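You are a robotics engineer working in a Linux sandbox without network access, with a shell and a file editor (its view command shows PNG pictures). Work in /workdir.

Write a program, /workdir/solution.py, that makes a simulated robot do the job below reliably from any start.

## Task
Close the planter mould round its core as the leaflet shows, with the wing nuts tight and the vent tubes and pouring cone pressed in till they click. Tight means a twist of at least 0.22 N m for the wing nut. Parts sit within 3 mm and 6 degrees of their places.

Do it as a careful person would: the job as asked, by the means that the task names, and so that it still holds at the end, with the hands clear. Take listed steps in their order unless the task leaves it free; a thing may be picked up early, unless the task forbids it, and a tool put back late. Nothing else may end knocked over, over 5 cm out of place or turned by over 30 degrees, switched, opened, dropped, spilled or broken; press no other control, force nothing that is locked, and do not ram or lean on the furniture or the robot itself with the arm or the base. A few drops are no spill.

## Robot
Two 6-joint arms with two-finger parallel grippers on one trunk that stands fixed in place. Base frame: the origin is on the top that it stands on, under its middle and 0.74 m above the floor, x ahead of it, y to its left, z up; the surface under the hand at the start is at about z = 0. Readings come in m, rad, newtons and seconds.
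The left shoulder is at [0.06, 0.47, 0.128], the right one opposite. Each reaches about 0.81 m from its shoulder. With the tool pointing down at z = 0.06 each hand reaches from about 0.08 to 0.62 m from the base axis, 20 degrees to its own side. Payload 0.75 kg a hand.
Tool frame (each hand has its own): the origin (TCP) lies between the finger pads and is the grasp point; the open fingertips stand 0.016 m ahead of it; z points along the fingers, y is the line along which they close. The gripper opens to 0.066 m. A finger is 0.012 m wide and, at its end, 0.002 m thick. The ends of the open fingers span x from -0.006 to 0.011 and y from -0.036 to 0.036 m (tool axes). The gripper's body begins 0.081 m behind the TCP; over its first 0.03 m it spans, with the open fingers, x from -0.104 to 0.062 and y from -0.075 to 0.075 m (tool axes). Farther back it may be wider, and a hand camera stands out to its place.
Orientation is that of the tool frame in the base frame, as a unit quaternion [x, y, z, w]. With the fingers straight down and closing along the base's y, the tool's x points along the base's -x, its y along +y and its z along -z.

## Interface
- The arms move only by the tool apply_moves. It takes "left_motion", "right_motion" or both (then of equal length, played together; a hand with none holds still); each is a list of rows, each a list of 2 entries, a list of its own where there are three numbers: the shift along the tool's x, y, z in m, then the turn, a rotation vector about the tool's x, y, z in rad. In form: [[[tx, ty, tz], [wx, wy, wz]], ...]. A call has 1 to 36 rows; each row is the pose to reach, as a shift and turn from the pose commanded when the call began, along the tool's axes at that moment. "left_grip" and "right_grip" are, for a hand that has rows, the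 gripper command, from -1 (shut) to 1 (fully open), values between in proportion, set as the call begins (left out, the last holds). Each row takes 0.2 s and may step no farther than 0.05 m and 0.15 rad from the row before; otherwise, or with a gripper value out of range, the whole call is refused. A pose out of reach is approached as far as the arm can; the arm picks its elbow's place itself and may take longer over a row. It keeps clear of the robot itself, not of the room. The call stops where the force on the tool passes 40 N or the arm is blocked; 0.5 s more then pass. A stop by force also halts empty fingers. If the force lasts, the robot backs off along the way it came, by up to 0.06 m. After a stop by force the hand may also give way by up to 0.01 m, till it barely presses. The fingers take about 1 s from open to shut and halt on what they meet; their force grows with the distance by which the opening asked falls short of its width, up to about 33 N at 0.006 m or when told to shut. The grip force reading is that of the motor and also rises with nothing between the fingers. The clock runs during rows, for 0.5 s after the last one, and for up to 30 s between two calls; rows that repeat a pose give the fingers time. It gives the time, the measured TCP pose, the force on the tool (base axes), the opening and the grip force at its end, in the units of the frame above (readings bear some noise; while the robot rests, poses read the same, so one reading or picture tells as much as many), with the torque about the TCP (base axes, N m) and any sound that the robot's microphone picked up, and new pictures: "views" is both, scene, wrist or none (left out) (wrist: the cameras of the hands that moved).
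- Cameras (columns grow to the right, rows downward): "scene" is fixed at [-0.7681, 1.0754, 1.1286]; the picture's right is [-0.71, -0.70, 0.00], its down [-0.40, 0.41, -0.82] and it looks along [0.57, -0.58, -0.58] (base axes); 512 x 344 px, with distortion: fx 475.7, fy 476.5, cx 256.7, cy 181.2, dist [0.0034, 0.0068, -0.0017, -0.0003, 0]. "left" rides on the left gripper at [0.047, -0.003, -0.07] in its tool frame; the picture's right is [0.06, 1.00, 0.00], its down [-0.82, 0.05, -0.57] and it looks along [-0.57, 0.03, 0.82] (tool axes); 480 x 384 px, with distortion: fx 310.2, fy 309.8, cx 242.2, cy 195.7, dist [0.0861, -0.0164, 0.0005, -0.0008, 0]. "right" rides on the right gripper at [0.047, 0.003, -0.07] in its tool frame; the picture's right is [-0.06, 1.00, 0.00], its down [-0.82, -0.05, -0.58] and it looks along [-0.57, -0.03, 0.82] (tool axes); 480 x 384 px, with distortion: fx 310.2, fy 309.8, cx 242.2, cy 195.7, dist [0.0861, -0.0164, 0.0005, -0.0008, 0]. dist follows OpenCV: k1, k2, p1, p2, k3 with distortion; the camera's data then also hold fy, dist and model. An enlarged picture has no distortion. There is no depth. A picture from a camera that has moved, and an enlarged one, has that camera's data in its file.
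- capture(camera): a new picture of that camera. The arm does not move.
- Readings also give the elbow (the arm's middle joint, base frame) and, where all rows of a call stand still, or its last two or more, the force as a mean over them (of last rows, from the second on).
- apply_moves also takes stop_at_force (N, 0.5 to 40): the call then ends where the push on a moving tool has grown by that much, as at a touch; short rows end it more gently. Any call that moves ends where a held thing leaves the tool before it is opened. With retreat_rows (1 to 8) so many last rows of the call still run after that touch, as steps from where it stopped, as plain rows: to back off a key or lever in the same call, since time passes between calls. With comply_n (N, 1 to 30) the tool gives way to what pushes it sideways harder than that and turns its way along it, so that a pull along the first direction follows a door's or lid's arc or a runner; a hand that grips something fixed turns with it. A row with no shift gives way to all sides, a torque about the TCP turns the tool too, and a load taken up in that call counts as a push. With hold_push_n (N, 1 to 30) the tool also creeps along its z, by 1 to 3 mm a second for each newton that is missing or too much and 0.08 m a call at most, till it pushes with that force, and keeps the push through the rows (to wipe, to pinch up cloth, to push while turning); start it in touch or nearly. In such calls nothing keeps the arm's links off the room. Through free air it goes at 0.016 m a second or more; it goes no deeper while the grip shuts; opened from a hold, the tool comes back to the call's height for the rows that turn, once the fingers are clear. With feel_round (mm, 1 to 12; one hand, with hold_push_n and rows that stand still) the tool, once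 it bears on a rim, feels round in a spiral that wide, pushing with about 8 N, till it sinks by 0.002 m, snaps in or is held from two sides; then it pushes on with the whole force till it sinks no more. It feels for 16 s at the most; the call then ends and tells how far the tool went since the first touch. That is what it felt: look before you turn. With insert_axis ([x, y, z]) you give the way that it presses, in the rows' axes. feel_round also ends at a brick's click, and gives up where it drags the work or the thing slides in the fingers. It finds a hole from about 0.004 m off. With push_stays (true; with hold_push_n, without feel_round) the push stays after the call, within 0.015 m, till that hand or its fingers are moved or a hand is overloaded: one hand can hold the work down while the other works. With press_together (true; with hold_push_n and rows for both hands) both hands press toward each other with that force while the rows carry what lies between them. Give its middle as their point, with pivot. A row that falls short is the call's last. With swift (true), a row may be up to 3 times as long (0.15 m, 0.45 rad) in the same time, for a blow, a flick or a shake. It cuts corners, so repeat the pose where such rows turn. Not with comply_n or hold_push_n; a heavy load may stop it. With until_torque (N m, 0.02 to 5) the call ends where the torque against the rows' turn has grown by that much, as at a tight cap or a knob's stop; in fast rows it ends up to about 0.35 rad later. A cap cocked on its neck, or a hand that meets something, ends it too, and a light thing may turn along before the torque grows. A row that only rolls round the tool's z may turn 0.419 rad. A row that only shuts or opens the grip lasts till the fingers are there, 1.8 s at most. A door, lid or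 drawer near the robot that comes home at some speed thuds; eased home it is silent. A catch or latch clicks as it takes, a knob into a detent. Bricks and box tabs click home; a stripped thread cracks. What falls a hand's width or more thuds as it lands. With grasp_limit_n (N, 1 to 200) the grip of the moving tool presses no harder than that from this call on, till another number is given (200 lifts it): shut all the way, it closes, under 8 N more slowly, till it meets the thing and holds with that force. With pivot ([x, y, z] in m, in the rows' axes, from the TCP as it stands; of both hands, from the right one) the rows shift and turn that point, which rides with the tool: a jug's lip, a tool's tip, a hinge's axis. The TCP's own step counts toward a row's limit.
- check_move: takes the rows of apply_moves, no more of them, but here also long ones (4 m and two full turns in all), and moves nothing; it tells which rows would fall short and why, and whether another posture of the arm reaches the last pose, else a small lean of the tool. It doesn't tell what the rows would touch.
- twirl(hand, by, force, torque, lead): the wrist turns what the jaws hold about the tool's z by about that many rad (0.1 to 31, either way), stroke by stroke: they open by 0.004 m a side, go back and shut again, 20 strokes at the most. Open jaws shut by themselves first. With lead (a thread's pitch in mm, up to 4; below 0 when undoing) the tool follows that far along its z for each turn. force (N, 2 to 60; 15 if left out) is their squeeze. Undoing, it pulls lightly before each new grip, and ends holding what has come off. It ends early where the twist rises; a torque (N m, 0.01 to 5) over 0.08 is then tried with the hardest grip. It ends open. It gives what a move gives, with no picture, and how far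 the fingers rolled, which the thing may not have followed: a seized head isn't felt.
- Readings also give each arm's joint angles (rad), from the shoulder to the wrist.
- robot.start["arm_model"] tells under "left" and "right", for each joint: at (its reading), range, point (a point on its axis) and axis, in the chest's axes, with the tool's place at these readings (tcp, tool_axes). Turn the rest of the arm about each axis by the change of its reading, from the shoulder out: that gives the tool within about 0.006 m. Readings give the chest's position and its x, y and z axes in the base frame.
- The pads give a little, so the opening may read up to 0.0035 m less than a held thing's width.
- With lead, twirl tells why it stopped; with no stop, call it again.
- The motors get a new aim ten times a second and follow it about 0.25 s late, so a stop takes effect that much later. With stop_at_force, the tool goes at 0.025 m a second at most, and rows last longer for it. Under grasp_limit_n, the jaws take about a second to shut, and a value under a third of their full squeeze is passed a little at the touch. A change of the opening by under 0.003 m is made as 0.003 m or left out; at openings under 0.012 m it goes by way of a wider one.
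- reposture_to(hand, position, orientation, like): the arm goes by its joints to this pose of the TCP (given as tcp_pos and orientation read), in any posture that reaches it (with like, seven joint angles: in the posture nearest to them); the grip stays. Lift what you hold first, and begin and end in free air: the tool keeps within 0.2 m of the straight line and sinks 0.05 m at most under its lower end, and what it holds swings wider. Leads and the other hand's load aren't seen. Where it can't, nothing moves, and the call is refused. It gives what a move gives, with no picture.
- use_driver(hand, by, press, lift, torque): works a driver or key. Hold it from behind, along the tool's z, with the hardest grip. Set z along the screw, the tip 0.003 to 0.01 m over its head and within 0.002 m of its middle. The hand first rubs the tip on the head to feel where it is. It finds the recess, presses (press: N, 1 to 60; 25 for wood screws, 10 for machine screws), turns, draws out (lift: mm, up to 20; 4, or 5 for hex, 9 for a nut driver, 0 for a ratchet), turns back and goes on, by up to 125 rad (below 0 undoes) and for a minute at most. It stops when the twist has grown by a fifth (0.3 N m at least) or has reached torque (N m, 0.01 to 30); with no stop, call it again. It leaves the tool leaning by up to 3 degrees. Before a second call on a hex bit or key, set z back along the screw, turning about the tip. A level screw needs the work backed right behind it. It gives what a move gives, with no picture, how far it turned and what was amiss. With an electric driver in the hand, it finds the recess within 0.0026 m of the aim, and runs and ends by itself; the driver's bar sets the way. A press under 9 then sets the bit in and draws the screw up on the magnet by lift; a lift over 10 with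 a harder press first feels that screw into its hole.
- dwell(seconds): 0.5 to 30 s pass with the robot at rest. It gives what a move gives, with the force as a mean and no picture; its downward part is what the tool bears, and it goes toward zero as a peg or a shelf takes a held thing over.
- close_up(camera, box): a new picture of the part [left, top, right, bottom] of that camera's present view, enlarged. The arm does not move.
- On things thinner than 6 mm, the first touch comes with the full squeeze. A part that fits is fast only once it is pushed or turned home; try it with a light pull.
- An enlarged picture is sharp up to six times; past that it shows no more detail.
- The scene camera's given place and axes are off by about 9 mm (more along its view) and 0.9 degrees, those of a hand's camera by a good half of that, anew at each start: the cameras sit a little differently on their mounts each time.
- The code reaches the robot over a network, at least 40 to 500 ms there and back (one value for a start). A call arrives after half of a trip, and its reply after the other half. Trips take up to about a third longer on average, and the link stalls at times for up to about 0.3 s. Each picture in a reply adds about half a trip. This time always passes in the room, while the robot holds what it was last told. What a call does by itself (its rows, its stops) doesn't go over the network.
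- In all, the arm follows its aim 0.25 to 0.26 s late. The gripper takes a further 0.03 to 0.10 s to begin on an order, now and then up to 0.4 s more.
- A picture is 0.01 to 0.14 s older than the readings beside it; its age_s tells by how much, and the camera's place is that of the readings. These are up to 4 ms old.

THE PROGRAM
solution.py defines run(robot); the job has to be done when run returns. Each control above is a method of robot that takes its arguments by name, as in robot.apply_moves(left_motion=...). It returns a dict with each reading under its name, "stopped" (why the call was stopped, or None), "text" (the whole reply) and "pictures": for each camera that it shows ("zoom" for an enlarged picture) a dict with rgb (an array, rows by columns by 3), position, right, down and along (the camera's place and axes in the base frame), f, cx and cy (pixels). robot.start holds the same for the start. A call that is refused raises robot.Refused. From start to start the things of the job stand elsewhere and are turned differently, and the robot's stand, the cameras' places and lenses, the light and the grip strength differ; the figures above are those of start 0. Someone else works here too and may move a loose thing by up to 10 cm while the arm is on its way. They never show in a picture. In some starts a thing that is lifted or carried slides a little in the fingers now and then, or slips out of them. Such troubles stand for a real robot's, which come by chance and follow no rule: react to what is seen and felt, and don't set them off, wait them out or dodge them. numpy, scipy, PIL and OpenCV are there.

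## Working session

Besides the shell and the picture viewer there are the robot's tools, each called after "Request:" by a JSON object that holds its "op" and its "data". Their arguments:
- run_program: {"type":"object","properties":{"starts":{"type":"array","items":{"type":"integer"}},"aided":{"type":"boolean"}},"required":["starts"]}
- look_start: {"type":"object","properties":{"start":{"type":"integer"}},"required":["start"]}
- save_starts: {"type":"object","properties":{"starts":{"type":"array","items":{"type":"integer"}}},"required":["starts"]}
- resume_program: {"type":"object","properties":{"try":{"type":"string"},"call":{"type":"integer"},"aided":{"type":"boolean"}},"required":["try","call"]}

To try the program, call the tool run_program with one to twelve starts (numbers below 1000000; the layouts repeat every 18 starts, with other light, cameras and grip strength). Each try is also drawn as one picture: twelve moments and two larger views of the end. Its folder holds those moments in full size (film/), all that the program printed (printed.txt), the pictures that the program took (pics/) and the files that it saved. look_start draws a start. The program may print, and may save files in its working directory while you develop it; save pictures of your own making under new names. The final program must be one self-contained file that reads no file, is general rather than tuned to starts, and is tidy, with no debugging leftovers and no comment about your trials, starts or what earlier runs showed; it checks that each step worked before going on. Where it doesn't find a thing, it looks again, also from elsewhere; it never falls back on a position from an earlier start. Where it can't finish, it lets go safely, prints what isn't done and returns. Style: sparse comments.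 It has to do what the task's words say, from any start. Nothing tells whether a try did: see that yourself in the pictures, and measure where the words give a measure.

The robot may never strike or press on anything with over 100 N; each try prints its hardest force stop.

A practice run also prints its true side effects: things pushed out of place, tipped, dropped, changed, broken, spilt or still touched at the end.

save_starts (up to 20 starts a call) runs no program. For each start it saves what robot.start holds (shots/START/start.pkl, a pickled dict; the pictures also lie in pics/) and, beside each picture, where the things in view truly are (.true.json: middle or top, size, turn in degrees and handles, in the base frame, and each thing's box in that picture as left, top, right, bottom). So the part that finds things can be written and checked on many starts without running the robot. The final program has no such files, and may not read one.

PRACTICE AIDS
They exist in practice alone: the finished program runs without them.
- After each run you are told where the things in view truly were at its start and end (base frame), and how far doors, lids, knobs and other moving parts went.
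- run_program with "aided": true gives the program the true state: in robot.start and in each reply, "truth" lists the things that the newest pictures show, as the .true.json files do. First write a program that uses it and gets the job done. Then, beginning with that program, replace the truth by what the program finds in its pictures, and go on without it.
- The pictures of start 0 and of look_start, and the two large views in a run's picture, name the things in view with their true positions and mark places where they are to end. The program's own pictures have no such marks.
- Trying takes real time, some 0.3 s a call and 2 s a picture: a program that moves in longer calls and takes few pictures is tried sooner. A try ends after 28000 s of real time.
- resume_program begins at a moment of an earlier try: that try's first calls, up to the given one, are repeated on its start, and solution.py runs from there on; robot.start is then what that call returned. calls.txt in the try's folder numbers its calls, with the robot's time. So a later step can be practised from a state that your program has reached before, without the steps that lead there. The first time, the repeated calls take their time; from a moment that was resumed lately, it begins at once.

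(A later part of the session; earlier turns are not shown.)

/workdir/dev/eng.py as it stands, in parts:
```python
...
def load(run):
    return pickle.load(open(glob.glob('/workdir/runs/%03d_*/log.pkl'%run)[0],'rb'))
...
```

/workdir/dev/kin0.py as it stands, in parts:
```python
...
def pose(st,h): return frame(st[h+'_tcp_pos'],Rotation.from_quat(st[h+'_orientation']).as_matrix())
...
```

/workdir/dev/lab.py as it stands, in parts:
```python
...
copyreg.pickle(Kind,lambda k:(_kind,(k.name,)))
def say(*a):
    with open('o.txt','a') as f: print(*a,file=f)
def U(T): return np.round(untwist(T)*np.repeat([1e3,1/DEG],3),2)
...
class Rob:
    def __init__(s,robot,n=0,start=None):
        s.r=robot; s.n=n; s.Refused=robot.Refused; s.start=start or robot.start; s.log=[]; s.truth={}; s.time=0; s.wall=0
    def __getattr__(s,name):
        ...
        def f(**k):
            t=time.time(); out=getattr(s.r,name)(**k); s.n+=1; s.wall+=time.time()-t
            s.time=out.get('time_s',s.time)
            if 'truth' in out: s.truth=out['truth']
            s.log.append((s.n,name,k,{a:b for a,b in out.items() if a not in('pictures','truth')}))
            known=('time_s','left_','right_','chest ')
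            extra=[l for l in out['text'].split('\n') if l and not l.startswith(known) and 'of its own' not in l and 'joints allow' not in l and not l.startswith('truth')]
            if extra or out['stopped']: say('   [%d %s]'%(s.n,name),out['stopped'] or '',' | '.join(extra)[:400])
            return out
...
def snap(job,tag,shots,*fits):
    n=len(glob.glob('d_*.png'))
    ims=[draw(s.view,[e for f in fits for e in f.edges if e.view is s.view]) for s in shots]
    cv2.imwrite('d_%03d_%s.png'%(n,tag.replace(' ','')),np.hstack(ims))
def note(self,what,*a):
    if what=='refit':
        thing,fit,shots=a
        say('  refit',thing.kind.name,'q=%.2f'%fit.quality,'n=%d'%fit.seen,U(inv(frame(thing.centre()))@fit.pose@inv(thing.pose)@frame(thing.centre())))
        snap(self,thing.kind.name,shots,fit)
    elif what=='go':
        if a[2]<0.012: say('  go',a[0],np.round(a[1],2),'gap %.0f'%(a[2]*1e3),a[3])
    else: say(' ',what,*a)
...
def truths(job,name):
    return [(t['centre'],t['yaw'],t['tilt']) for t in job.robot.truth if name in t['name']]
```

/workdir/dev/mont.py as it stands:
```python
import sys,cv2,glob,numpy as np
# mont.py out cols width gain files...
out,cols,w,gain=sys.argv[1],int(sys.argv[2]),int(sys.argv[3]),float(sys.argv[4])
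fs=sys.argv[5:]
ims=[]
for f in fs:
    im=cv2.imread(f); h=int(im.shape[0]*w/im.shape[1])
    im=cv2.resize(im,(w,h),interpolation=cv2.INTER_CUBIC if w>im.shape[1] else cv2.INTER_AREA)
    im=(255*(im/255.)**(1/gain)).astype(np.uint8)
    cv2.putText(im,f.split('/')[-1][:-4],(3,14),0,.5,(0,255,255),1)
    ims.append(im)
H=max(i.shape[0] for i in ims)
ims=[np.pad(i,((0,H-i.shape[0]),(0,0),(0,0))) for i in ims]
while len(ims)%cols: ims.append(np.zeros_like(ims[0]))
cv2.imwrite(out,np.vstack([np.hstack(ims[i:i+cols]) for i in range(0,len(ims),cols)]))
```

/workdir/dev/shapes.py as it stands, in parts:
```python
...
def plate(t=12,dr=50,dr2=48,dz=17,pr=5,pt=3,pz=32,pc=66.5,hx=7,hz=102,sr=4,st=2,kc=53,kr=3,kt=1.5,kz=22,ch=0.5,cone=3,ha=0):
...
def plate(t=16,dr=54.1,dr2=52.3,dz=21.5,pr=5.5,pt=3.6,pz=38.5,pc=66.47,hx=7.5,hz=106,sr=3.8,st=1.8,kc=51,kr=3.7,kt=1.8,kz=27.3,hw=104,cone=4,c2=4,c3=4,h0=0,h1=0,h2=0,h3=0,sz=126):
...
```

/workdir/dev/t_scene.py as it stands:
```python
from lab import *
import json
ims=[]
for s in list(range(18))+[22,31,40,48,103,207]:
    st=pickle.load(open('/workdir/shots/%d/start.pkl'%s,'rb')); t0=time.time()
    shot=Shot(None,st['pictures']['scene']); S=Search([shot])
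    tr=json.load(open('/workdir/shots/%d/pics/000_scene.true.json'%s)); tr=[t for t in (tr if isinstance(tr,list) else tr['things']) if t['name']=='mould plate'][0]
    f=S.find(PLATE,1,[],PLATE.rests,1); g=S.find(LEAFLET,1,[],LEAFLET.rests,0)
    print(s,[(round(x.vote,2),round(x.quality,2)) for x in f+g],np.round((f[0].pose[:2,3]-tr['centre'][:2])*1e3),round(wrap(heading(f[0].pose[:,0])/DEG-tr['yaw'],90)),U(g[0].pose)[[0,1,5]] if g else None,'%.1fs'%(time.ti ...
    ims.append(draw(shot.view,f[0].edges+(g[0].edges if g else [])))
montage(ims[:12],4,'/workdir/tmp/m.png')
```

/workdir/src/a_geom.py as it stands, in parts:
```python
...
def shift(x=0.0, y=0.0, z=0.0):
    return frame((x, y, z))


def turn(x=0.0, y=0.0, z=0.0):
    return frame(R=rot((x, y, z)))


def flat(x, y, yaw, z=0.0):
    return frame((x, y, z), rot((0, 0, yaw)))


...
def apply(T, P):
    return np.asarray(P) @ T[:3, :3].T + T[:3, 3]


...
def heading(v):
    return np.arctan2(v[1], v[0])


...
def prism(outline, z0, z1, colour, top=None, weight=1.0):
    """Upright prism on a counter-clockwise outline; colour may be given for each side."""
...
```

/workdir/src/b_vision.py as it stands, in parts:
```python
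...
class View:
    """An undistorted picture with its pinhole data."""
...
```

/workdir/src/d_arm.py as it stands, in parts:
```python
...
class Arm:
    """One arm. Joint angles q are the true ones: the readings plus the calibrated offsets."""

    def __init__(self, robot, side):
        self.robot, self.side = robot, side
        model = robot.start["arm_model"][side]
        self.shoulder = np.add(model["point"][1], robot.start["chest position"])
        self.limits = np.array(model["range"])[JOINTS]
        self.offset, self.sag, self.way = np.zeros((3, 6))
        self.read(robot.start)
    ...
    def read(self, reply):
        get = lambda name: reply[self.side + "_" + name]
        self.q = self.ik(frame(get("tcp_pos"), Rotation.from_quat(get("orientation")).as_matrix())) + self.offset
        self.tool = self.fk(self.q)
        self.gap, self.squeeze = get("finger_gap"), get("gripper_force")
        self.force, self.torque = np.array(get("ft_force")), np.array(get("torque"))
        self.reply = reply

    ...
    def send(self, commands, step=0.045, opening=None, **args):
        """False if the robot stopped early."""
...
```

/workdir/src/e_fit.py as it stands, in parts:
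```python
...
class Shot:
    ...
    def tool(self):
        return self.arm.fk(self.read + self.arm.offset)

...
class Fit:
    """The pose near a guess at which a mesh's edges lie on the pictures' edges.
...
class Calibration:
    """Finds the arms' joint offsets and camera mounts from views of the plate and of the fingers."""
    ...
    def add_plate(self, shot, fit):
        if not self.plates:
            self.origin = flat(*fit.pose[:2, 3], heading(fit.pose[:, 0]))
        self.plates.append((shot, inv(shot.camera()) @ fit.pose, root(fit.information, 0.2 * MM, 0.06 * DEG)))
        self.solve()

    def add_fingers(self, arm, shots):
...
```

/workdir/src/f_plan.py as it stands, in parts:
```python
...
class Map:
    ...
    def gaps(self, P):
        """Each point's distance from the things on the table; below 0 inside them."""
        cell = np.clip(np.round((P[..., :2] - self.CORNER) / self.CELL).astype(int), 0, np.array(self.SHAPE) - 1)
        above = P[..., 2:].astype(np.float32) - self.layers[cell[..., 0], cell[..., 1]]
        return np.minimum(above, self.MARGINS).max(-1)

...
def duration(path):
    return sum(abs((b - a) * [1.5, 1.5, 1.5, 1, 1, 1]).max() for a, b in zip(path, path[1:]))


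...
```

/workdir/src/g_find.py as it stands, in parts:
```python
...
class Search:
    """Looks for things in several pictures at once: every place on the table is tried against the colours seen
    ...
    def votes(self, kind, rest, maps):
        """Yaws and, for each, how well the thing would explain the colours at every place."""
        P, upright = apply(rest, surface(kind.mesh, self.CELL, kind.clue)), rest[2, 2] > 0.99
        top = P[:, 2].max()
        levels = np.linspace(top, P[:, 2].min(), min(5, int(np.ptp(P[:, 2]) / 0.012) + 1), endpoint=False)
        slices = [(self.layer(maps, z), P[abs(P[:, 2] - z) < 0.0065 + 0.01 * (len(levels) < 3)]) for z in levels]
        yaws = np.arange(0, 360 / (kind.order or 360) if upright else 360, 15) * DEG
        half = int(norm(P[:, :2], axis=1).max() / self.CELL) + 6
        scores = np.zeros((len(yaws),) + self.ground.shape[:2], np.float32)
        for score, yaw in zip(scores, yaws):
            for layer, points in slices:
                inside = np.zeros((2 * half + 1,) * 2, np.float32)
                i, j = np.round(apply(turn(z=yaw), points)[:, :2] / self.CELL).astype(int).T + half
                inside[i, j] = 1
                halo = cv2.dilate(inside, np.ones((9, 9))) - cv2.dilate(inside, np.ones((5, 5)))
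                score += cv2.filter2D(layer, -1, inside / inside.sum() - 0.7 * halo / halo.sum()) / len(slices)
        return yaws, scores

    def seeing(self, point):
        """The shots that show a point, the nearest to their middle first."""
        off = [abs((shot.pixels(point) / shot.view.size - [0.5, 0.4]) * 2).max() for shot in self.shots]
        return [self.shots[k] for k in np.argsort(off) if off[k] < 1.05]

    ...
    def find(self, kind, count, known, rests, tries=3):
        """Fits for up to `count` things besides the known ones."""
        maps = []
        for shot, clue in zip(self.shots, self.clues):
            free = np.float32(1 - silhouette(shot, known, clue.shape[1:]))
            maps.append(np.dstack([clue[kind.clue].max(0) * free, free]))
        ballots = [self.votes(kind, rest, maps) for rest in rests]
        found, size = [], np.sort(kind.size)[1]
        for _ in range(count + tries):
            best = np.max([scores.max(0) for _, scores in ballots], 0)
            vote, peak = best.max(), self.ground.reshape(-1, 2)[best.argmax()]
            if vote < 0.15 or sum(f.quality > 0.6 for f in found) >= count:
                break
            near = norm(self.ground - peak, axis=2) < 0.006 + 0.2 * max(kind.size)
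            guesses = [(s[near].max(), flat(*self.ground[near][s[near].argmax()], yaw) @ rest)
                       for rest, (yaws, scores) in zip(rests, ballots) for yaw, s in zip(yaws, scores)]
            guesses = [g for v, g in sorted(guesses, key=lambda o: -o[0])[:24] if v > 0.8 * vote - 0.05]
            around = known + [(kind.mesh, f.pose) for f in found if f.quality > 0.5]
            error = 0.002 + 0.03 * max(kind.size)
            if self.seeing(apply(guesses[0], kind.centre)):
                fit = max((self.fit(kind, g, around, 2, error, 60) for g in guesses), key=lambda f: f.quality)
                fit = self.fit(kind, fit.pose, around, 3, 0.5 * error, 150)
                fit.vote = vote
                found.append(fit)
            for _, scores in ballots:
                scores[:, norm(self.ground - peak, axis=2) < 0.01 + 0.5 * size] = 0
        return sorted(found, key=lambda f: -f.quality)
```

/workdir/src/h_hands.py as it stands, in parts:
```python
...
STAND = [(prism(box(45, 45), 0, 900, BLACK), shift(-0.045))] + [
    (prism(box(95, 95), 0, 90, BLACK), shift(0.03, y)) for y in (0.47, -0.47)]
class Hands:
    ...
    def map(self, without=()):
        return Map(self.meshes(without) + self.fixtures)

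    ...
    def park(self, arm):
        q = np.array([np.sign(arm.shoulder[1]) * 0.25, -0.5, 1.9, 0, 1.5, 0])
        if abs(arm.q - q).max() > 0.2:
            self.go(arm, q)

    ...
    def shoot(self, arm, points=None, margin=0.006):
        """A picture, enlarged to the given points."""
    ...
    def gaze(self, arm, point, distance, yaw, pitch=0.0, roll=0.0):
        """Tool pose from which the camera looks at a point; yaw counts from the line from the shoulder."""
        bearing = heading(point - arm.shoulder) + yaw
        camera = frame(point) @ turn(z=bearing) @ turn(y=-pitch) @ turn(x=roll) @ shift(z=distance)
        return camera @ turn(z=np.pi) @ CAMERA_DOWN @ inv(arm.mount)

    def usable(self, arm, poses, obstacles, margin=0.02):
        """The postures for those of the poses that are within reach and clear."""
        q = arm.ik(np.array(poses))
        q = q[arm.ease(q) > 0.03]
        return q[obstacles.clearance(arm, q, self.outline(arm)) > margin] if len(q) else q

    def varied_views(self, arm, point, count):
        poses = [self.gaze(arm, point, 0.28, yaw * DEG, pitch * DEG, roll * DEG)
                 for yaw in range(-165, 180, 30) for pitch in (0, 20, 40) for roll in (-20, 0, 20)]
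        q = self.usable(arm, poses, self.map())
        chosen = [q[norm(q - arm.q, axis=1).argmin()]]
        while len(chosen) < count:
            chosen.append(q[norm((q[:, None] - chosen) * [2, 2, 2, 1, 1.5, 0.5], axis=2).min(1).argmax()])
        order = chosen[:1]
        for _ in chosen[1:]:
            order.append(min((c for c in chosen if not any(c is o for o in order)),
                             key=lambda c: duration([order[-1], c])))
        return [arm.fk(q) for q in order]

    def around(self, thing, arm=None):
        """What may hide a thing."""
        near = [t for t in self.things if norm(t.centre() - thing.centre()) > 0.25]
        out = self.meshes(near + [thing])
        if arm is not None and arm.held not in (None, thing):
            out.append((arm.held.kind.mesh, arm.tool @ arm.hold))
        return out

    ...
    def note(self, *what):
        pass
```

View /workdir/tmp/m.png

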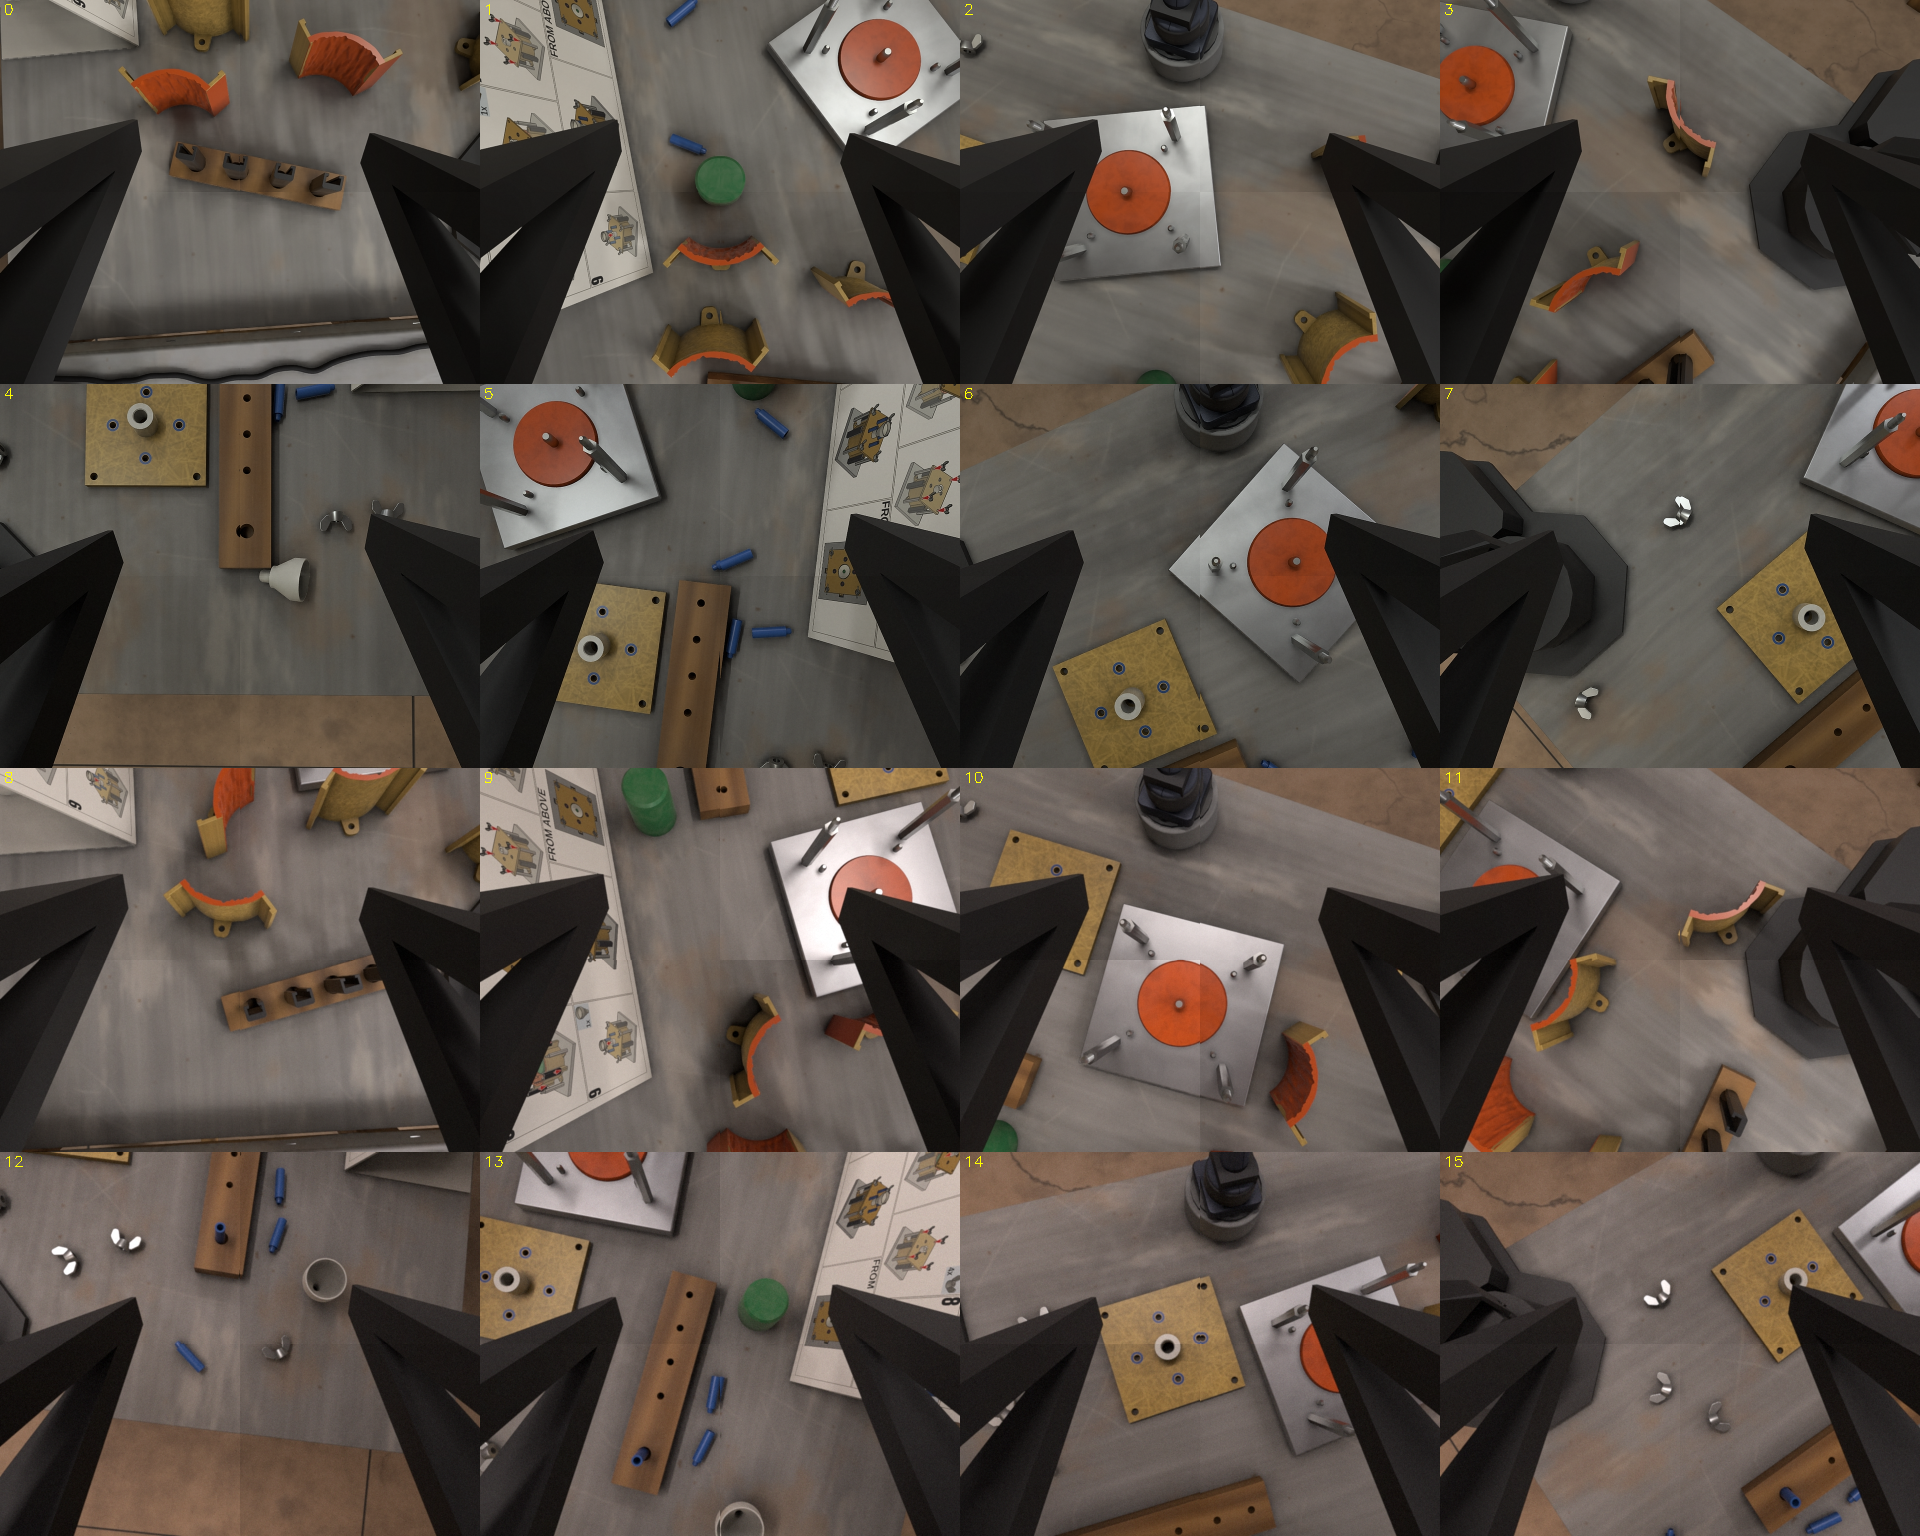

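```bash
cd /workdir; python3 - <<'E'
p='src/h_hands.py'; s=open(p).read()
i=s.index('    def around(self'); 
head=s[:i]; tail=s[i:]
j=head.index('    def varied_views')
head=head[:j]+'''    def tour(self, arm, postures):
        """Goes to each of the postures, the nearest first."""
        postures = list(postures)
        while postures:
            q = postures.pop(np.argmin([duration([arm.q, q]) for q in postures]))
            self.travel(arm, arm.fk(q), OPEN)
            yield

    def survey(self, places, distance, count, pitch=15):
        """Pictures that between them show the places on the table as often as can be."""
        obstacles, options, shows = self.map(), [], []
        for arm in self.arms:
            poses = [self.gaze(arm, p, distance, yaw * DEG, lean * DEG) for p in places[::len(places) // 50 + 1]
                     for yaw in range(0, 360, 45) for lean in (pitch - 15, pitch)]
            for q in self.usable(arm, poses, obstacles) if not arm.held else ():
                P = apply(inv(arm.fk(q) @ arm.mount), places)
                u, v = abs(P[:, 0] / P[:, 2]), P[:, 1] / P[:, 2]
                options.append((arm, q))
                shows.append((u < 0.68) & (abs(v) < 0.53) & ((v < -0.28) | (u < 0.35 + 0.3 * v)))
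                shows[-1] = shows[-1] * distance / norm(P, axis=1)
        want, chosen, shots = np.ones(len(places)), [], []
        for _ in range(count if options else 0):
            k = np.argmax(np.array(shows) @ want)
            chosen.append(options[k])
            want *= 1 - 0.8 * (shows[k] > 0)
        for arm in self.arms:
            shots += [self.shoot(arm) for _ in self.tour(arm, [q for a, q in chosen if a is arm])]
        return shots

    def varied_views(self, arm, point, count):
        poses = [self.gaze(arm, point, 0.28, yaw * DEG, pitch * DEG, roll * DEG)
                 for yaw in range(-165, 180, 30) for pitch in (0, 20, 40) for roll in (-20, 0, 20)]
        q = self.usable(arm, poses, self.map())
        chosen = [q[norm(q - arm.q, axis=1).argmin()]]
        while len(chosen) < count:
            chosen.append(q[norm((q[:, None] - chosen) * [2, 2, 2, 1, 1.5, 0.5], axis=2).min(1).argmax()])
        return chosen

'''
open(p,'w').write(head+tail)
E
cat > src/i_start.py <<'E'
# ---------------------------------------------------------------- getting to know the table

def places(lo, hi):
    grid = np.mgrid[lo[0]:hi[0]:0.03, lo[1]:hi[1]:0.03].reshape(2, -1).T
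    grid = np.c_[grid, np.zeros(len(grid))]
    return grid[Map(STAND).gaps(grid) > 0]


TABLE = (0.0, -0.58), (0.66, 0.58)


def cover(height):
    """What the arms keep above until they know what stands on the table."""
    return [(prism(box(500, 800), 0, height, ANY), shift(0.3))]


def nearest_turn(pose, like, order):
    step = 2 * np.pi / order
    return pose @ turn(z=step * np.round(heading((inv(pose) @ like)[:, 0]) / step))


class Bench(Hands):
    def calibrate_fingers(self, cal, arm):
        shots = []
        for opening in (OPEN, 0.04, 0.018):
            arm.send([arm.command] * 2, opening=opening)
            shots.append(self.shoot(arm))
        cal.add_fingers(arm, shots)

    def calibrate_on_plate(self, cal, shot):
        def fit(guess, error):
            return Fit(PLATE.mesh, guess, [shot], shot.tool(), (10, 10, 10, 3, 3, 3), error)

        best = fit(cal.plate, max(12 - 3 * sum(s.arm is shot.arm for s, _, _ in cal.plates), 4) * MM)
        if best.quality < 0.7:
            centre = cal.plate[:2, 3]
            for found in Search([shot], centre - 0.15, centre + 0.15).find(PLATE, 1, [], PLATE.rests, 0):
                best = max(best, fit(nearest_turn(found.pose, cal.plate, 4), 8 * MM), key=lambda f: f.quality)
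        self.note("cal", shot, best, cal)
        if best.quality > 0.55:
            cal.add_plate(shot, best)

    def get_ready(self):
        cal = Calibration(self.arms)
        self.fixtures = STAND + cover(130)
        for arm in self.arms:
            self.park(arm)
            self.calibrate_fingers(cal, arm)
        self.fixtures = STAND + cover(260)
        shots = self.survey(places(*TABLE), 0.42, 10)
        search = Search(shots)
        cal.origin = cal.plate = search.find(PLATE, 1, [], PLATE.rests, 1)[0].pose
        for shot in search.seeing(cal.plate[:3, 3], 0.75):
            self.calibrate_on_plate(cal, shot)
        leaflet = search.find(LEAFLET, 1, [], LEAFLET.rests, 0)
        self.note("leaflet", leaflet)
        self.fixtures = STAND + cover(130) + [(LEAFLET.mesh, shift(x, y) @ f.pose) for f in leaflet
                                              for x, y in ((-0.02, 0.02), (-0.02, -0.02))]
        for arm in self.arms[::-1]:
            for _ in self.tour(arm, self.varied_views(arm, apply(cal.plate, [0, 0, 0.04]), 5)):
                self.calibrate_on_plate(cal, self.shoot(arm, apply(cal.plate, PLATE.points), 0.01))
        self.note("calibrated", cal)
        return shots, cal
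E
python3 - <<'E'
p='/workdir/src/g_find.py'; s=open(p).read()
s=s.replace('''    def seeing(self, point):''','''    def seeing(self, point, within=1.05):''').replace("if off[k] < 1.05]","if off[k] < within]")
s=s.replace('''        yaws = np.arange(0, 360 / (kind.order or 360) if upright else 360, 15) * DEG
''','''        yaws = np.arange(0, 360 / (kind.order or 360) if upright else 360, 15) * DEG
        if kind is LEAFLET:
            yaws = np.arange(-12, 13, 6) * DEG
''')
open(p,'w').write(s)
p='/workdir/src/e_fit.py'; s=open(p).read()
s=s.replace('''        if not self.plates:
            self.origin = flat(*fit.pose[:2, 3], heading(fit.pose[:, 0]))
''','')
open(p,'w').write(s)
p='/workdir/dev/lab.py'; s=open(p).read()
s=s.replace('''    elif what=='go':''','''    elif what=='cal':
        shot,fit,cal=a; say('  cal',shot.arm.side,'q=%.2f'%fit.quality,U(inv(cal.plate)@fit.pose)); snap(self,'cal',[shot],fit)
    elif what=='leaflet': say('  leaflet',[(round(f.vote,2),round(f.quality,2),U(f.pose)) for f in a[0]])
    elif what=='calibrated':
        cal=a[0]; say('  misfit',np.round(cal.misfit,1),U(cal.plate))
        for arm in self.arms: say('  ',np.round(arm.offset/DEG,2),U(inv(arm.nominal)@arm.mount))
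    elif what=='go':''')
s=s.replace("if 'truth' in out: s.truth=out['truth']","if 'truth' in out:\n                s.truth=out['truth']\n                if name=='close_up': s.truths.append(s.truth)")
s=s.replace("s.truth={};","s.truth={}; s.truths=[];")
s=s.replace('''def say(*a):''','''def _view(u8,d):
    v=View.__new__(View); v.__dict__.update(d); v.rgb=u8.astype(np.float32); return v
copyreg.pickle(View,lambda v:(_view,(v.rgb.astype(np.float16),{k:x for k,x in v.__dict__.items() if k!='rgb'})))
def say(*a):''')
open(p,'w').write(s)
E
cat > solution.py <<'E'
import sys; sys.path.insert(0,'/workdir/dev')
from ex import *
@guarded
def run(robot,box):
    job=Bench(Rob(robot)); box.append(job)
    shots,cal=job.get_ready()
    pickle.dump((job,shots,cal.plate,job.robot.truths),open('data.pkl','wb'))
E
cat > dev/t_cover.py <<'E'
from lab import *
class R: pass
r=R(); r.start=pickle.load(open('/workdir/shots/4/start.pkl','rb'))
job=Bench(r); job.fixtures=STAND+cover(260); out=[]
def travel(arm,T,o=None): arm.q=arm.ik(T); arm.tool=T
job.travel=travel
job.shoot=lambda arm:(arm.side,arm.q,arm.tool@arm.mount)
t=time.time(); P=places(*TABLE); S=job.survey(P,.42,10); print(time.time()-t)
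n=np.zeros(len(P),int)
for side,q,C in S:
    print(side,np.round(q,2),np.round(C[:3,3],2),np.round(C[:3,2],2))
    X=apply(inv(C),P); u,v=abs(X[:,0]/X[:,2]),X[:,1]/X[:,2]; n+=(u < 0.68) & (abs(v) < 0.53) & ((v < -0.28) | (u < 0.35 + 0.3 * v))
G=np.full((23,40),' ')
for p,k in zip(P,n): G[22-round(p[0]/.03),39-round((p[1]+.58)/.03)]=str(k)
print('\n'.join(''.join(r) for r in G))
E
cd dev; timeout 300 python3 t_cover.py
```

```text
0.22388768196105957
left [-0.17  0.36  0.83 -0.5   1.57 -2.21] [0.54 0.29 0.42] [-0.  0. -1.]
left [-0.44 -0.13  1.44  0.36  1.79  1.78] [0.38 0.42 0.41] [-0.13 -0.23 -0.97]
left [-0.19  0.08  1.18  0.36  1.84  1.79] [0.45 0.49 0.41] [-0.06 -0.25 -0.97]
left [-0.26 -0.6   1.82  0.36  1.85  1.87] [0.25 0.51 0.41] [-0.1  -0.24 -0.97]
right [0.31 0.54 0.54 0.49 1.67 2.27] [ 0.54 -0.22  0.42] [ 0. -0. -1.]
right [ 1.66 -0.65  1.85  0.22  1.66  2.44] [-0.02 -0.26  0.41] [ 0.18 -0.18 -0.97]
right [ 1.45  0.03  1.25 -0.29  2.08 -1.  ] [ 0.16 -0.18  0.41] [-0.17  0.2  -0.97]
right [ 0.95  0.28  0.96 -0.5   1.53 -2.3 ] [ 0.42 -0.13  0.42] [-0. -0. -1.]
right [ 0.35 -0.07  1.38 -0.36  1.8  -1.78] [ 0.4  -0.44  0.41] [-0.1   0.24 -0.97]
right [-0.1  -0.01  1.31 -0.24  1.58 -2.49] [ 0.46 -0.57  0.41] [-0.17  0.19 -0.97]
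 001121111111111100001111111111112222100
 122211221111112211112222222222233321100
 122211222111112221122222222222233221110
 022212222122223331122222222222223221111
 022223332222222221012222222222223210111
 113233332222222211112222222211112322111
 113343322222221211233333333322333322111
 122443333333311211233223333333333222211
 123433333333222223333222344433333222211
 123333333332222123443332334443443222211
 233233333322222113422333333443443222221
 232334444333333222321333333343443322221
 332234433333333212111133323333443332222
 322123333333332212111133332334333322222
 322112233333332211111123333244333222321
 321111222333332121112223333334332222231
 211111122233332101111112222332322222221
 111111112223322111111211222333122222111
        1222233211111222122333211      1
        1122333111111222212332221      1
        1112232111111122223312222      1
        1111231111111112222211222      1
        11111111111   11222111122      0
```

Request:
{"op": "run_program", "data": {"starts": [4,9,13,0], "aided": true}}

```text
start 4: the program ran to its end; ended at 87 s after 39 calls; force stops 0; side effects: none; picture: runs/036_start4/film.png
truly, at the start (base frame, m): mould plate middle [0.213, 0.003, 0.063], turned -65.0 degrees; mould core middle [0.446, 0.121, 0.035], turned 13.0 degrees; mould quarter middle [0.299, 0.276, 0.045], turned -113.0 degrees; flange clip middle [0.333, 0.433, 0.047], turned 73.0 degrees; mould quarter middle [0.107, 0.262, 0.045], turned -21.0 degrees; flange clip middle [0.383, 0.418, 0.047], turned 73.0 degrees; mould quarter middle [0.464, 0.21, 0.045], turned 80.0 degrees; flange clip middle [0.433, 0.404, 0.047], turned 73.0 degrees; mould quarter middle [0.493, 0.298, 0.045], turned -97.0 degrees; flange clip middle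 [0.483, 0.389, 0.047], turned 73.0 degrees; mould lid middle [0.293, -0.244, 0.015], turned -91.0 degrees; wing nut middle [0.595, -0.357, 0.009], turned 173.0 degrees; vent tube middle [0.46, -0.215, 0.007], turned -95.0 degrees; wing nut middle [0.531, -0.371, 0.009], turned 1.0 degrees; vent tube middle [0.475, 0.063, 0.007], turned -33.0 degrees; vent tube middle [0.506, -0.201, 0.007], turned -170.0 degrees
truly, at the end (base frame, m): mould plate middle [0.213, 0.003, 0.063], turned -65.0 degrees; mould core middle [0.446, 0.121, 0.035], turned 13.0 degrees; mould quarter middle [0.299, 0.276, 0.045], turned -113.0 degrees; flange clip middle [0.333, 0.433, 0.047], turned 73.0 degrees; mould quarter middle [0.107, 0.262, 0.045], turned -21.0 degrees; flange clip middle [0.383, 0.418, 0.047], turned 73.0 degrees; mould quarter middle [0.464, 0.21, 0.045], turned 80.0 degrees; flange clip middle [0.433, 0.404, 0.047], turned 73.0 degrees; mould quarter middle [0.493, 0.298, 0.045], turned -97.0 degrees; flange clip middle [0.483, 0.389, 0.047], turned 73.0 degrees; mould lid middle [0.293, -0.244, 0.015], turned -91.0 degrees; wing nut middle [0.595, -0.357, 0.009], turned 173.0 degrees; vent tube middle [0.46, -0.215, 0.007], turned -95.0 degrees; wing nut middle [0.531, -0.371, 0.009], turned 1.0 degrees; vent tube middle [0.475, 0.063, 0.007], turned -33.0 degrees; wing nut middle [0.199, -0.519, 0.009], turned 123.0 degrees

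start 9: the program ran to its end; ended at 133 s after 61 calls; force stops 0; side effects: none; picture: runs/036_start9/film.png
truly, at the start (base frame, m): mould plate middle [0.239, 0.093, 0.063], turned -175.0 degrees; mould core middle [0.488, -0.07, 0.035], turned 117.0 degrees; mould quarter middle [0.269, 0.251, 0.045], turned 97.0 degrees; flange clip middle [0.262, 0.46, 0.047], turned 102.0 degrees; mould quarter middle [0.093, 0.329, 0.045], turned 61.0 degrees; flange clip middle [0.312, 0.471, 0.047], turned 102.0 degrees; mould quarter middle [0.432, 0.239, 0.045], turned -27.0 degrees; flange clip middle [0.363, 0.482, 0.047], turned 102.0 degrees; mould quarter middle [0.442, 0.378, 0.045], turned 78.0 degrees; flange clip middle [0.414, 0.493, 0.047], turned 102.0 degrees; mould lid middle [0.173, -0.121, 0.015], turned -87.0 degrees; wing nut middle [0.27, -0.307, 0.009], turned 169.0 degrees; vent tube middle [0.376, -0.448, 0.007], turned 141.0 degrees; wing nut middle [0.487, -0.423, 0.009], turned -142.0 degrees; vent tube middle [0.462, -0.195, 0.007], turned 94.0 degrees; wing nut middle [0.199, -0.343, 0.009], turned -51.0 degrees
truly, at the end (base frame, m): mould plate middle [0.239, 0.093, 0.063], turned -175.0 degrees; mould core middle [0.488, -0.07, 0.035], turned 117.0 degrees; mould quarter middle [0.269, 0.251, 0.045], turned 97.0 degrees; flange clip middle [0.262, 0.46, 0.047], turned 102.0 degrees; mould quarter middle [0.093, 0.329, 0.045], turned 61.0 degrees; flange clip middle [0.312, 0.471, 0.047], turned 102.0 degrees; mould quarter middle [0.432, 0.239, 0.045], turned -27.0 degrees; flange clip middle [0.363, 0.482, 0.047], turned 102.0 degrees; mould quarter middle [0.442, 0.378, 0.045], turned 78.0 degrees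; flange clip middle [0.414, 0.493, 0.047], turned 102.0 degrees; mould lid middle [0.173, -0.121, 0.015], turned -87.0 degrees; wing nut middle [0.27, -0.307, 0.009], turned 169.0 degrees; vent tube middle [0.376, -0.448, 0.007], turned 141.0 degrees; wing nut middle [0.487, -0.423, 0.009], turned -142.0 degrees; vent tube middle [0.462, -0.195, 0.007], turned 94.0 degrees; wing nut middle [0.199, -0.343, 0.009], turned -51.0 degrees

start 13: the program ran to its end; ended at 121 s after 62 calls; force stops 0; side effects: none; picture: runs/036_start13/film.png
truly, at the start (base frame, m): mould plate middle [0.384, 0.026, 0.063], turned -102.0 degrees; mould core middle [0.57, 0.276, 0.035], turned -109.0 degrees; mould quarter middle [0.276, 0.22, 0.045], turned -95.0 degrees; flange clip middle [0.272, 0.391, 0.047], turned 115.0 degrees; mould quarter middle [0.149, 0.135, 0.045], turned -152.0 degrees; flange clip middle [0.319, 0.413, 0.047], turned 115.0 degrees; mould quarter middle [0.416, 0.213, 0.045], turned 87.0 degrees; flange clip middle [0.367, 0.434, 0.047], turned 115.0 degrees; mould quarter middle [0.432, 0.292, 0.045], turned 87.0 degrees; flange clip middle [0.414, 0.456, 0.047], turned 115.0 degrees; mould lid middle [0.27, -0.217, 0.015], turned -90.0 degrees; wing nut middle [0.349, -0.442, 0.009], turned 0.0 degrees; vent tube middle [0.376, -0.158, 0.007], turned -99.0 degrees; wing nut middle [0.085, -0.323, 0.009], turned 142.0 degrees; vent tube middle [0.475, -0.252, 0.007], turned 109.0 degrees; wing nut middle [0.506, -0.378, 0.009], turned -122.0 degrees
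truly, at the end (base frame, m): mould plate middle [0.384, 0.026, 0.063], turned -102.0 degrees; mould core middle [0.57, 0.276, 0.035], turned -109.0 degrees; mould quarter middle [0.276, 0.22, 0.045], turned -95.0 degrees; flange clip middle [0.272, 0.391, 0.047], turned 115.0 degrees; mould quarter middle [0.149, 0.135, 0.045], turned -152.0 degrees; flange clip middle [0.319, 0.413, 0.047], turned 115.0 degrees; mould quarter middle [0.416, 0.213, 0.045], turned 87.0 degrees; flange clip middle [0.367, 0.434, 0.047], turned 115.0 degrees; mould quarter middle [0.432, 0.292, 0.045], turned 87.0 degrees; flange clip middle [0.414, 0.456, 0.047], turned 115.0 degrees; mould lid middle [0.27, -0.217, 0.015], turned -90.0 degrees; wing nut middle [0.349, -0.442, 0.009], turned 0.0 degrees; vent tube middle [0.376, -0.158, 0.007], turned -99.0 degrees; wing nut middle [0.085, -0.323, 0.009], turned 142.0 degrees; vent tube middle [0.475, -0.252, 0.007], turned 109.0 degrees; wing nut middle [0.506, -0.378, 0.009], turned -122.0 degrees

start 0: the program ran to its end; ended at 79 s after 39 calls; force stops 0; side effects: none; picture: runs/036_start0/film.png
truly, at the start (base frame, m): mould plate middle [0.176, 0.083, 0.063], turned 97.0 degrees; mould core middle [0.387, 0.102, 0.035], turned -165.0 degrees; mould quarter middle [0.243, 0.255, 0.045], turned -94.0 degrees; flange clip middle [0.27, 0.445, 0.047], turned 102.0 degrees; mould quarter middle [0.389, 0.212, 0.045], turned -67.0 degrees; flange clip middle [0.321, 0.456, 0.047], turned 102.0 degrees; mould quarter middle [0.065, 0.297, 0.045], turned 167.0 degrees; flange clip middle [0.372, 0.467, 0.047], turned 102.0 degrees; mould quarter middle [0.402, 0.336, 0.045], turned -165.0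 degrees; flange clip middle [0.423, 0.478, 0.047], turned 102.0 degrees; mould lid middle [0.17, -0.159, 0.015], turned -101.0 degrees; wing nut middle [0.457, -0.282, 0.009], turned -13.0 degrees; vent tube middle [0.209, -0.327, 0.007], turned 79.0 degrees; wing nut middle [0.284, -0.429, 0.009], turned -66.0 degrees; wing nut middle [0.459, -0.168, 0.009], turned -155.0 degrees; wing nut middle [0.095, -0.312, 0.009], turned 49.0 degrees
truly, at the end (base frame, m): mould plate middle [0.176, 0.083, 0.063], turned 97.0 degrees; mould core middle [0.387, 0.102, 0.035], turned -165.0 degrees; mould quarter middle [0.243, 0.255, 0.045], turned -94.0 degrees; flange clip middle [0.27, 0.445, 0.047], turned 102.0 degrees; mould quarter middle [0.389, 0.212, 0.045], turned -67.0 degrees; flange clip middle [0.321, 0.456, 0.047], turned 102.0 degrees; mould quarter middle [0.065, 0.297, 0.045], turned 167.0 degrees; flange clip middle [0.372, 0.467, 0.047], turned 102.0 degrees; mould quarter middle [0.402, 0.336, 0.045], turned -165.0 degrees; flange clip middle [0.423, 0.478, 0.047], turned 102.0 degrees; mould lid middle [0.17, -0.159, 0.015], turned -101.0 degrees; wing nut middle [0.457, -0.282, 0.009], turned -13.0 degrees; vent tube middle [0.209, -0.327, 0.007], turned 79.0 degrees; wing nut middle [0.284, -0.429, 0.009], turned -66.0 degrees; vent tube middle [0.409, -0.416, 0.007], turned 123.0 degrees; wing nut middle [0.459, -0.168, 0.009], turned -155.0 degrees
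```

```bash
cd /workdir; for s in 4 0 9 13; do echo == $s; cut -c1-220 runs/036_start$s/o.txt; done; python3 dev/mont.py tmp/m.png 5 380 1 runs/036_start{4,0}/d_*.png
```

```text
== 4
  cal right q=0.82 [-0.79  1.61 -0.36 -0.26  0.12 -2.23]
  cal left q=0.77 [ 26.8  -15.08  -6.69  -0.41  -4.22  -1.3 ]
  leaflet [(np.float32(0.16), np.float64(0.44), array([127.09,  32.76,   1.25,   0.03,   0.39,   0.63]))]
Traceback (most recent call last):
  File "/workdir/dev/lab.py", line 81, in run
    try: f(robot,box)
         ~^^^^^^^^^^^
  File "solution.py", line 6, in run
    shots,cal=job.get_ready()
              ~~~~~~~~~~~~~^^
  File "/workdir/src/i_start.py", line 60, in get_ready
    for _ in self.tour(arm, self.varied_views(arm, apply(cal.plate, [0, 0, 0.04]), 5)):
                            ~~~~~~~~~~~~~~~~~^^^^^^^^^^^^^^^^^^^^^^^^^^^^^^^^^^^^^^^^
  File "/workdir/src/h_hands.py", line 127, in varied_views
    chosen = [q[norm(q - arm.q, axis=1).argmin()]]
                ~~~~~~~~~~~~~~~~~~~~~~~~~~~~~~^^
ValueError: attempt to get argmin of an empty sequence

calls 39 sim 86 wall 48 in calls 43 cpu 5
== 0
  cal left q=0.37 [ 9.88 14.74 -3.78  1.28 -0.81 24.3 ]
  cal left q=0.42 [-6.07  0.02 -7.66 -1.37  0.6  -1.41]
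  cal left q=0.40 [ 3.28 -1.11 10.57 -5.22 -2.63 -6.5 ]
  leaflet [(np.float32(0.22), np.float64(0.49), array([496.89,  49.42,   0.45,   0.38,  -0.06,  12.92]))]
Traceback (most recent call last):
  File "/workdir/dev/lab.py", line 81, in run
    try: f(robot,box)
         ~^^^^^^^^^^^
  File "solution.py", line 6, in run
    shots,cal=job.get_ready()
              ~~~~~~~~~~~~~^^
  File "/workdir/src/i_start.py", line 60, in get_ready
    for _ in self.tour(arm, self.varied_views(arm, apply(cal.plate, [0, 0, 0.04]), 5)):
                            ~~~~~~~~~~~~~~~~~^^^^^^^^^^^^^^^^^^^^^^^^^^^^^^^^^^^^^^^^
  File "/workdir/src/h_hands.py", line 127, in varied_views
    chosen = [q[norm(q - arm.q, axis=1).argmin()]]
                ~~~~~~~~~~~~~~~~~~~~~~~~~~~~~~^^
ValueError: attempt to get argmin of an empty sequence

calls 39 sim 78 wall 47 in calls 41 cpu 6
== 9
  leaflet [(np.float32(0.23), np.float64(0.42), array([165.02, 414.82,   1.62,   0.04,   0.22,  -6.64]))]
  cal right q=0.80 [-37.16 -26.04   0.69  -0.31  -0.11  -9.89]
  cal right q=0.81 [20.81 -1.66  2.99  0.42 -3.06 -1.46]
  cal right q=0.80 [-0.51  0.64 -1.61 -0.2  -0.03 -0.16]
  cal right q=0.82 [-0.05 -0.08 -0.14  0.04  0.08  0.06]
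  cal right q=0.81 [-0.14  0.28  0.48  0.09  0.19  0.18]
  cal left q=0.73 [26.29 -4.49 -6.97  0.65 -4.62 -1.35]
  cal left q=0.81 [-3.79  1.   -6.99  1.06  1.61  0.85]
  cal left q=0.82 [ 4.16 -1.16 -0.12  0.59 -0.38  0.16]
  cal left q=0.82 [-1.45 -0.34  1.3   0.12 -0.21  0.06]
  cal left q=0.80 [ 0.29  0.06 -0.21 -0.03 -0.2   0.05]
  misfit [1.  1.  2.6 0.7 1.  6.  1.4 3.6 2.3 0.8 1.5 1.6 1.9 0.7 0.9 1.4] [237.58  91.72   0.03  -0.01  -0.06   4.89]
   [ 1.51 -0.52  0.36 -3.47  0.86  0.8 ] [-1.17  6.79  6.69  0.65  0.33  0.32]
   [-1.67 -0.84  1.47  3.64  0.63 -6.12] [ 0.3  -0.44 -4.59  0.22 -0.44 -0.25]
calls 61 sim 133 wall 74 in calls 66 cpu 8
== 13
  cal left q=0.45 [-16.08   8.72 -16.35   1.69  -0.36   0.24]
  leaflet [(np.float32(0.19), np.float64(0.62), array([557.65, -22.87,   0.74,   0.1 ,  -0.05,  12.14]))]
  cal right q=0.43 [172.72 -39.21   1.48   0.93  -1.04  42.44]
  cal right q=0.44 [151.2   13.42  -4.93   0.58  -0.88  17.27]
  cal right q=0.27 [ 3.89 -1.61  1.71  1.28  1.37 -0.12]
  cal right q=0.28 [ 7.79 -0.88  7.36 -0.93 -4.92 -3.71]
  cal right q=0.27 [ 5.78  0.61  2.33 -0.74 -3.4  -3.13]
  cal left q=0.44 [  0.8  -15.7    0.01   1.56   1.3   -3.83]
  cal left q=0.41 [ 4.36 -1.71 15.01 -4.04 -3.39 -0.36]
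  cal left q=0.39 [-5.33 -0.81 10.19 -1.28  1.12 -2.19]
  cal left q=0.44 [-92.89 114.37   6.78   0.45  -0.44  -2.78]
  cal left q=0.40 [ 2.8  -3.65  6.42 -2.07 -3.23 -1.45]
  misfit [0.6 0.4 0.2 0.4 0.4 0.3] [255.29 205.14  -0.38  -0.05  -0.05  74.89]
   [0. 0. 0. 0. 0. 0.] [-1.88 -0.15 14.78 -0.15  0.49  0.11]
   [0. 0. 0. 0. 0. 0.] [ 0.45  0.44  0.26  0.05 -0.38 -0.02]
calls 62 sim 120 wall 70 in calls 62 cpu 8
```

```bash
cd /workdir/dev; sed -i 's/if vote < 0.15 or/if vote < 0.1 or/' ../src/g_find.py; timeout 500 python3 t_scene.py
```

```text
0 [(np.float32(0.94), np.float64(0.8)), (np.float32(0.16), np.float64(0.77))] [ 2. 13.] -1 [520.31  62.91  -1.6 ] 1.5s
1 [(np.float32(0.97), np.float64(0.81)), (np.float32(0.31), np.float64(0.87))] [ 4. 12.] -1 [553.42 -25.62   3.42] 1.5s
2 [(np.float32(0.97), np.float64(0.82)), (np.float32(0.3), np.float64(0.82))] [ 2. -2.] 0 [537.89  38.     0.36] 1.5s
3 [(np.float32(0.98), np.float64(0.82)), (np.float32(0.29), np.float64(0.85))] [-14. -11.] -2 [544.39  -6.58  -0.51] 1.4s
4 [(np.float32(0.97), np.float64(0.82)), (np.float32(0.25), np.float64(0.76))] [ 17. -25.] 0 [576.   -17.38   0.32] 1.5s
5 [(np.float32(0.98), np.float64(0.83)), (np.float32(0.35), np.float64(0.82))] [-14.  12.] -1 [550.02  65.95   1.6 ] 1.5s
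6 [(np.float32(0.97), np.float64(0.84)), (np.float32(0.36), np.float64(0.83))] [-24.  -6.] -1 [533.89   0.43   0.61] 1.5s
7 [(np.float32(0.97), np.float64(0.81)), (np.float32(0.29), np.float64(0.85))] [-20. -15.] 2 [539.74  -6.2    1.89] 1.4s
8 [(np.float32(0.69), np.float64(0.67)), (np.float32(0.34), np.float64(0.84))] [-10.  -6.] 11 [534.33 -17.68   1.19] 1.4s
9 [(np.float32(0.97), np.float64(0.81)), (np.float32(0.33), np.float64(0.85))] [  9. -11.] 0 [568.01  45.04   0.19] 1.4s
10 [(np.float32(0.99), np.float64(0.82)), (np.float32(0.31), np.float64(0.75))] [-3. -7.] 0 [557.54  61.47  -0.03] 1.6s
11 [(np.float32(0.96), np.float64(0.82)), (np.float32(0.29), np.float64(0.86))] [ -1. -13.] 1 [548.56  -1.63   2.35] 1.4s
12 [(np.float32(0.97), np.float64(0.84)), (np.float32(0.33), np.float64(0.85))] [ 4. -1.] 0 [564.1   85.53   1.66] 1.4s
13 [(np.float32(0.98), np.float64(0.81)), (np.float32(0.26), np.float64(0.68))] [19. -4.] 0 [564.17 -23.01  -3.97] 1.4s
14 [(np.float32(0.98), np.float64(0.81)), (np.float32(0.34), np.float64(0.78))] [30.  9.] 0 [570.45   7.66  -0.66] 1.4s
15 [(np.float32(0.97), np.float64(0.8)), (np.float32(0.24), np.float64(0.65))] [-11.  -2.] 1 [536.92   6.24   0.01] 1.5s
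16 [(np.float32(0.99), np.float64(0.83)), (np.float32(0.33), np.float64(0.8))] [18.  4.] 0 [529.84  92.37   0.4 ] 1.5s
17 [(np.float32(0.96), np.float64(0.82)), (np.float32(0.27), np.float64(0.79))] [-26. -27.] -1 [475.35  29.03   0.25] 1.4s
22 [(np.float32(0.95), np.float64(0.84)), (np.float32(0.32), np.float64(0.86))] [ -5. -28.] -1 [550.75 -20.99   0.42] 1.4s
31 [(np.float32(0.62), np.float64(0.68)), (np.float32(0.29), np.float64(0.77))] [-4.  3.] 0 [523.25  -6.46  -6.3 ] 1.4s
40 [(np.float32(0.98), np.float64(0.82)), (np.float32(0.31), np.float64(0.82))] [ 14. -19.] 0 [573.4  -12.08  -0.68] 1.4s
48 [(np.float32(0.98), np.float64(0.84)), (np.float32(0.36), np.float64(0.84))] [-14.  -1.] 1 [545.98  81.52   1.16] 1.4s
103 [(np.float32(0.98), np.float64(0.81)), (np.float32(0.3), np.float64(0.85))] [ 0. -2.] 1 [547.62 -17.57  -2.35] 1.4s
207 [(np.float32(0.98), np.float64(0.82)), (np.float32(0.33), np.float64(0.83))] [-13.   1.] 1 [551.66  55.9    0.17] 1.5s
```

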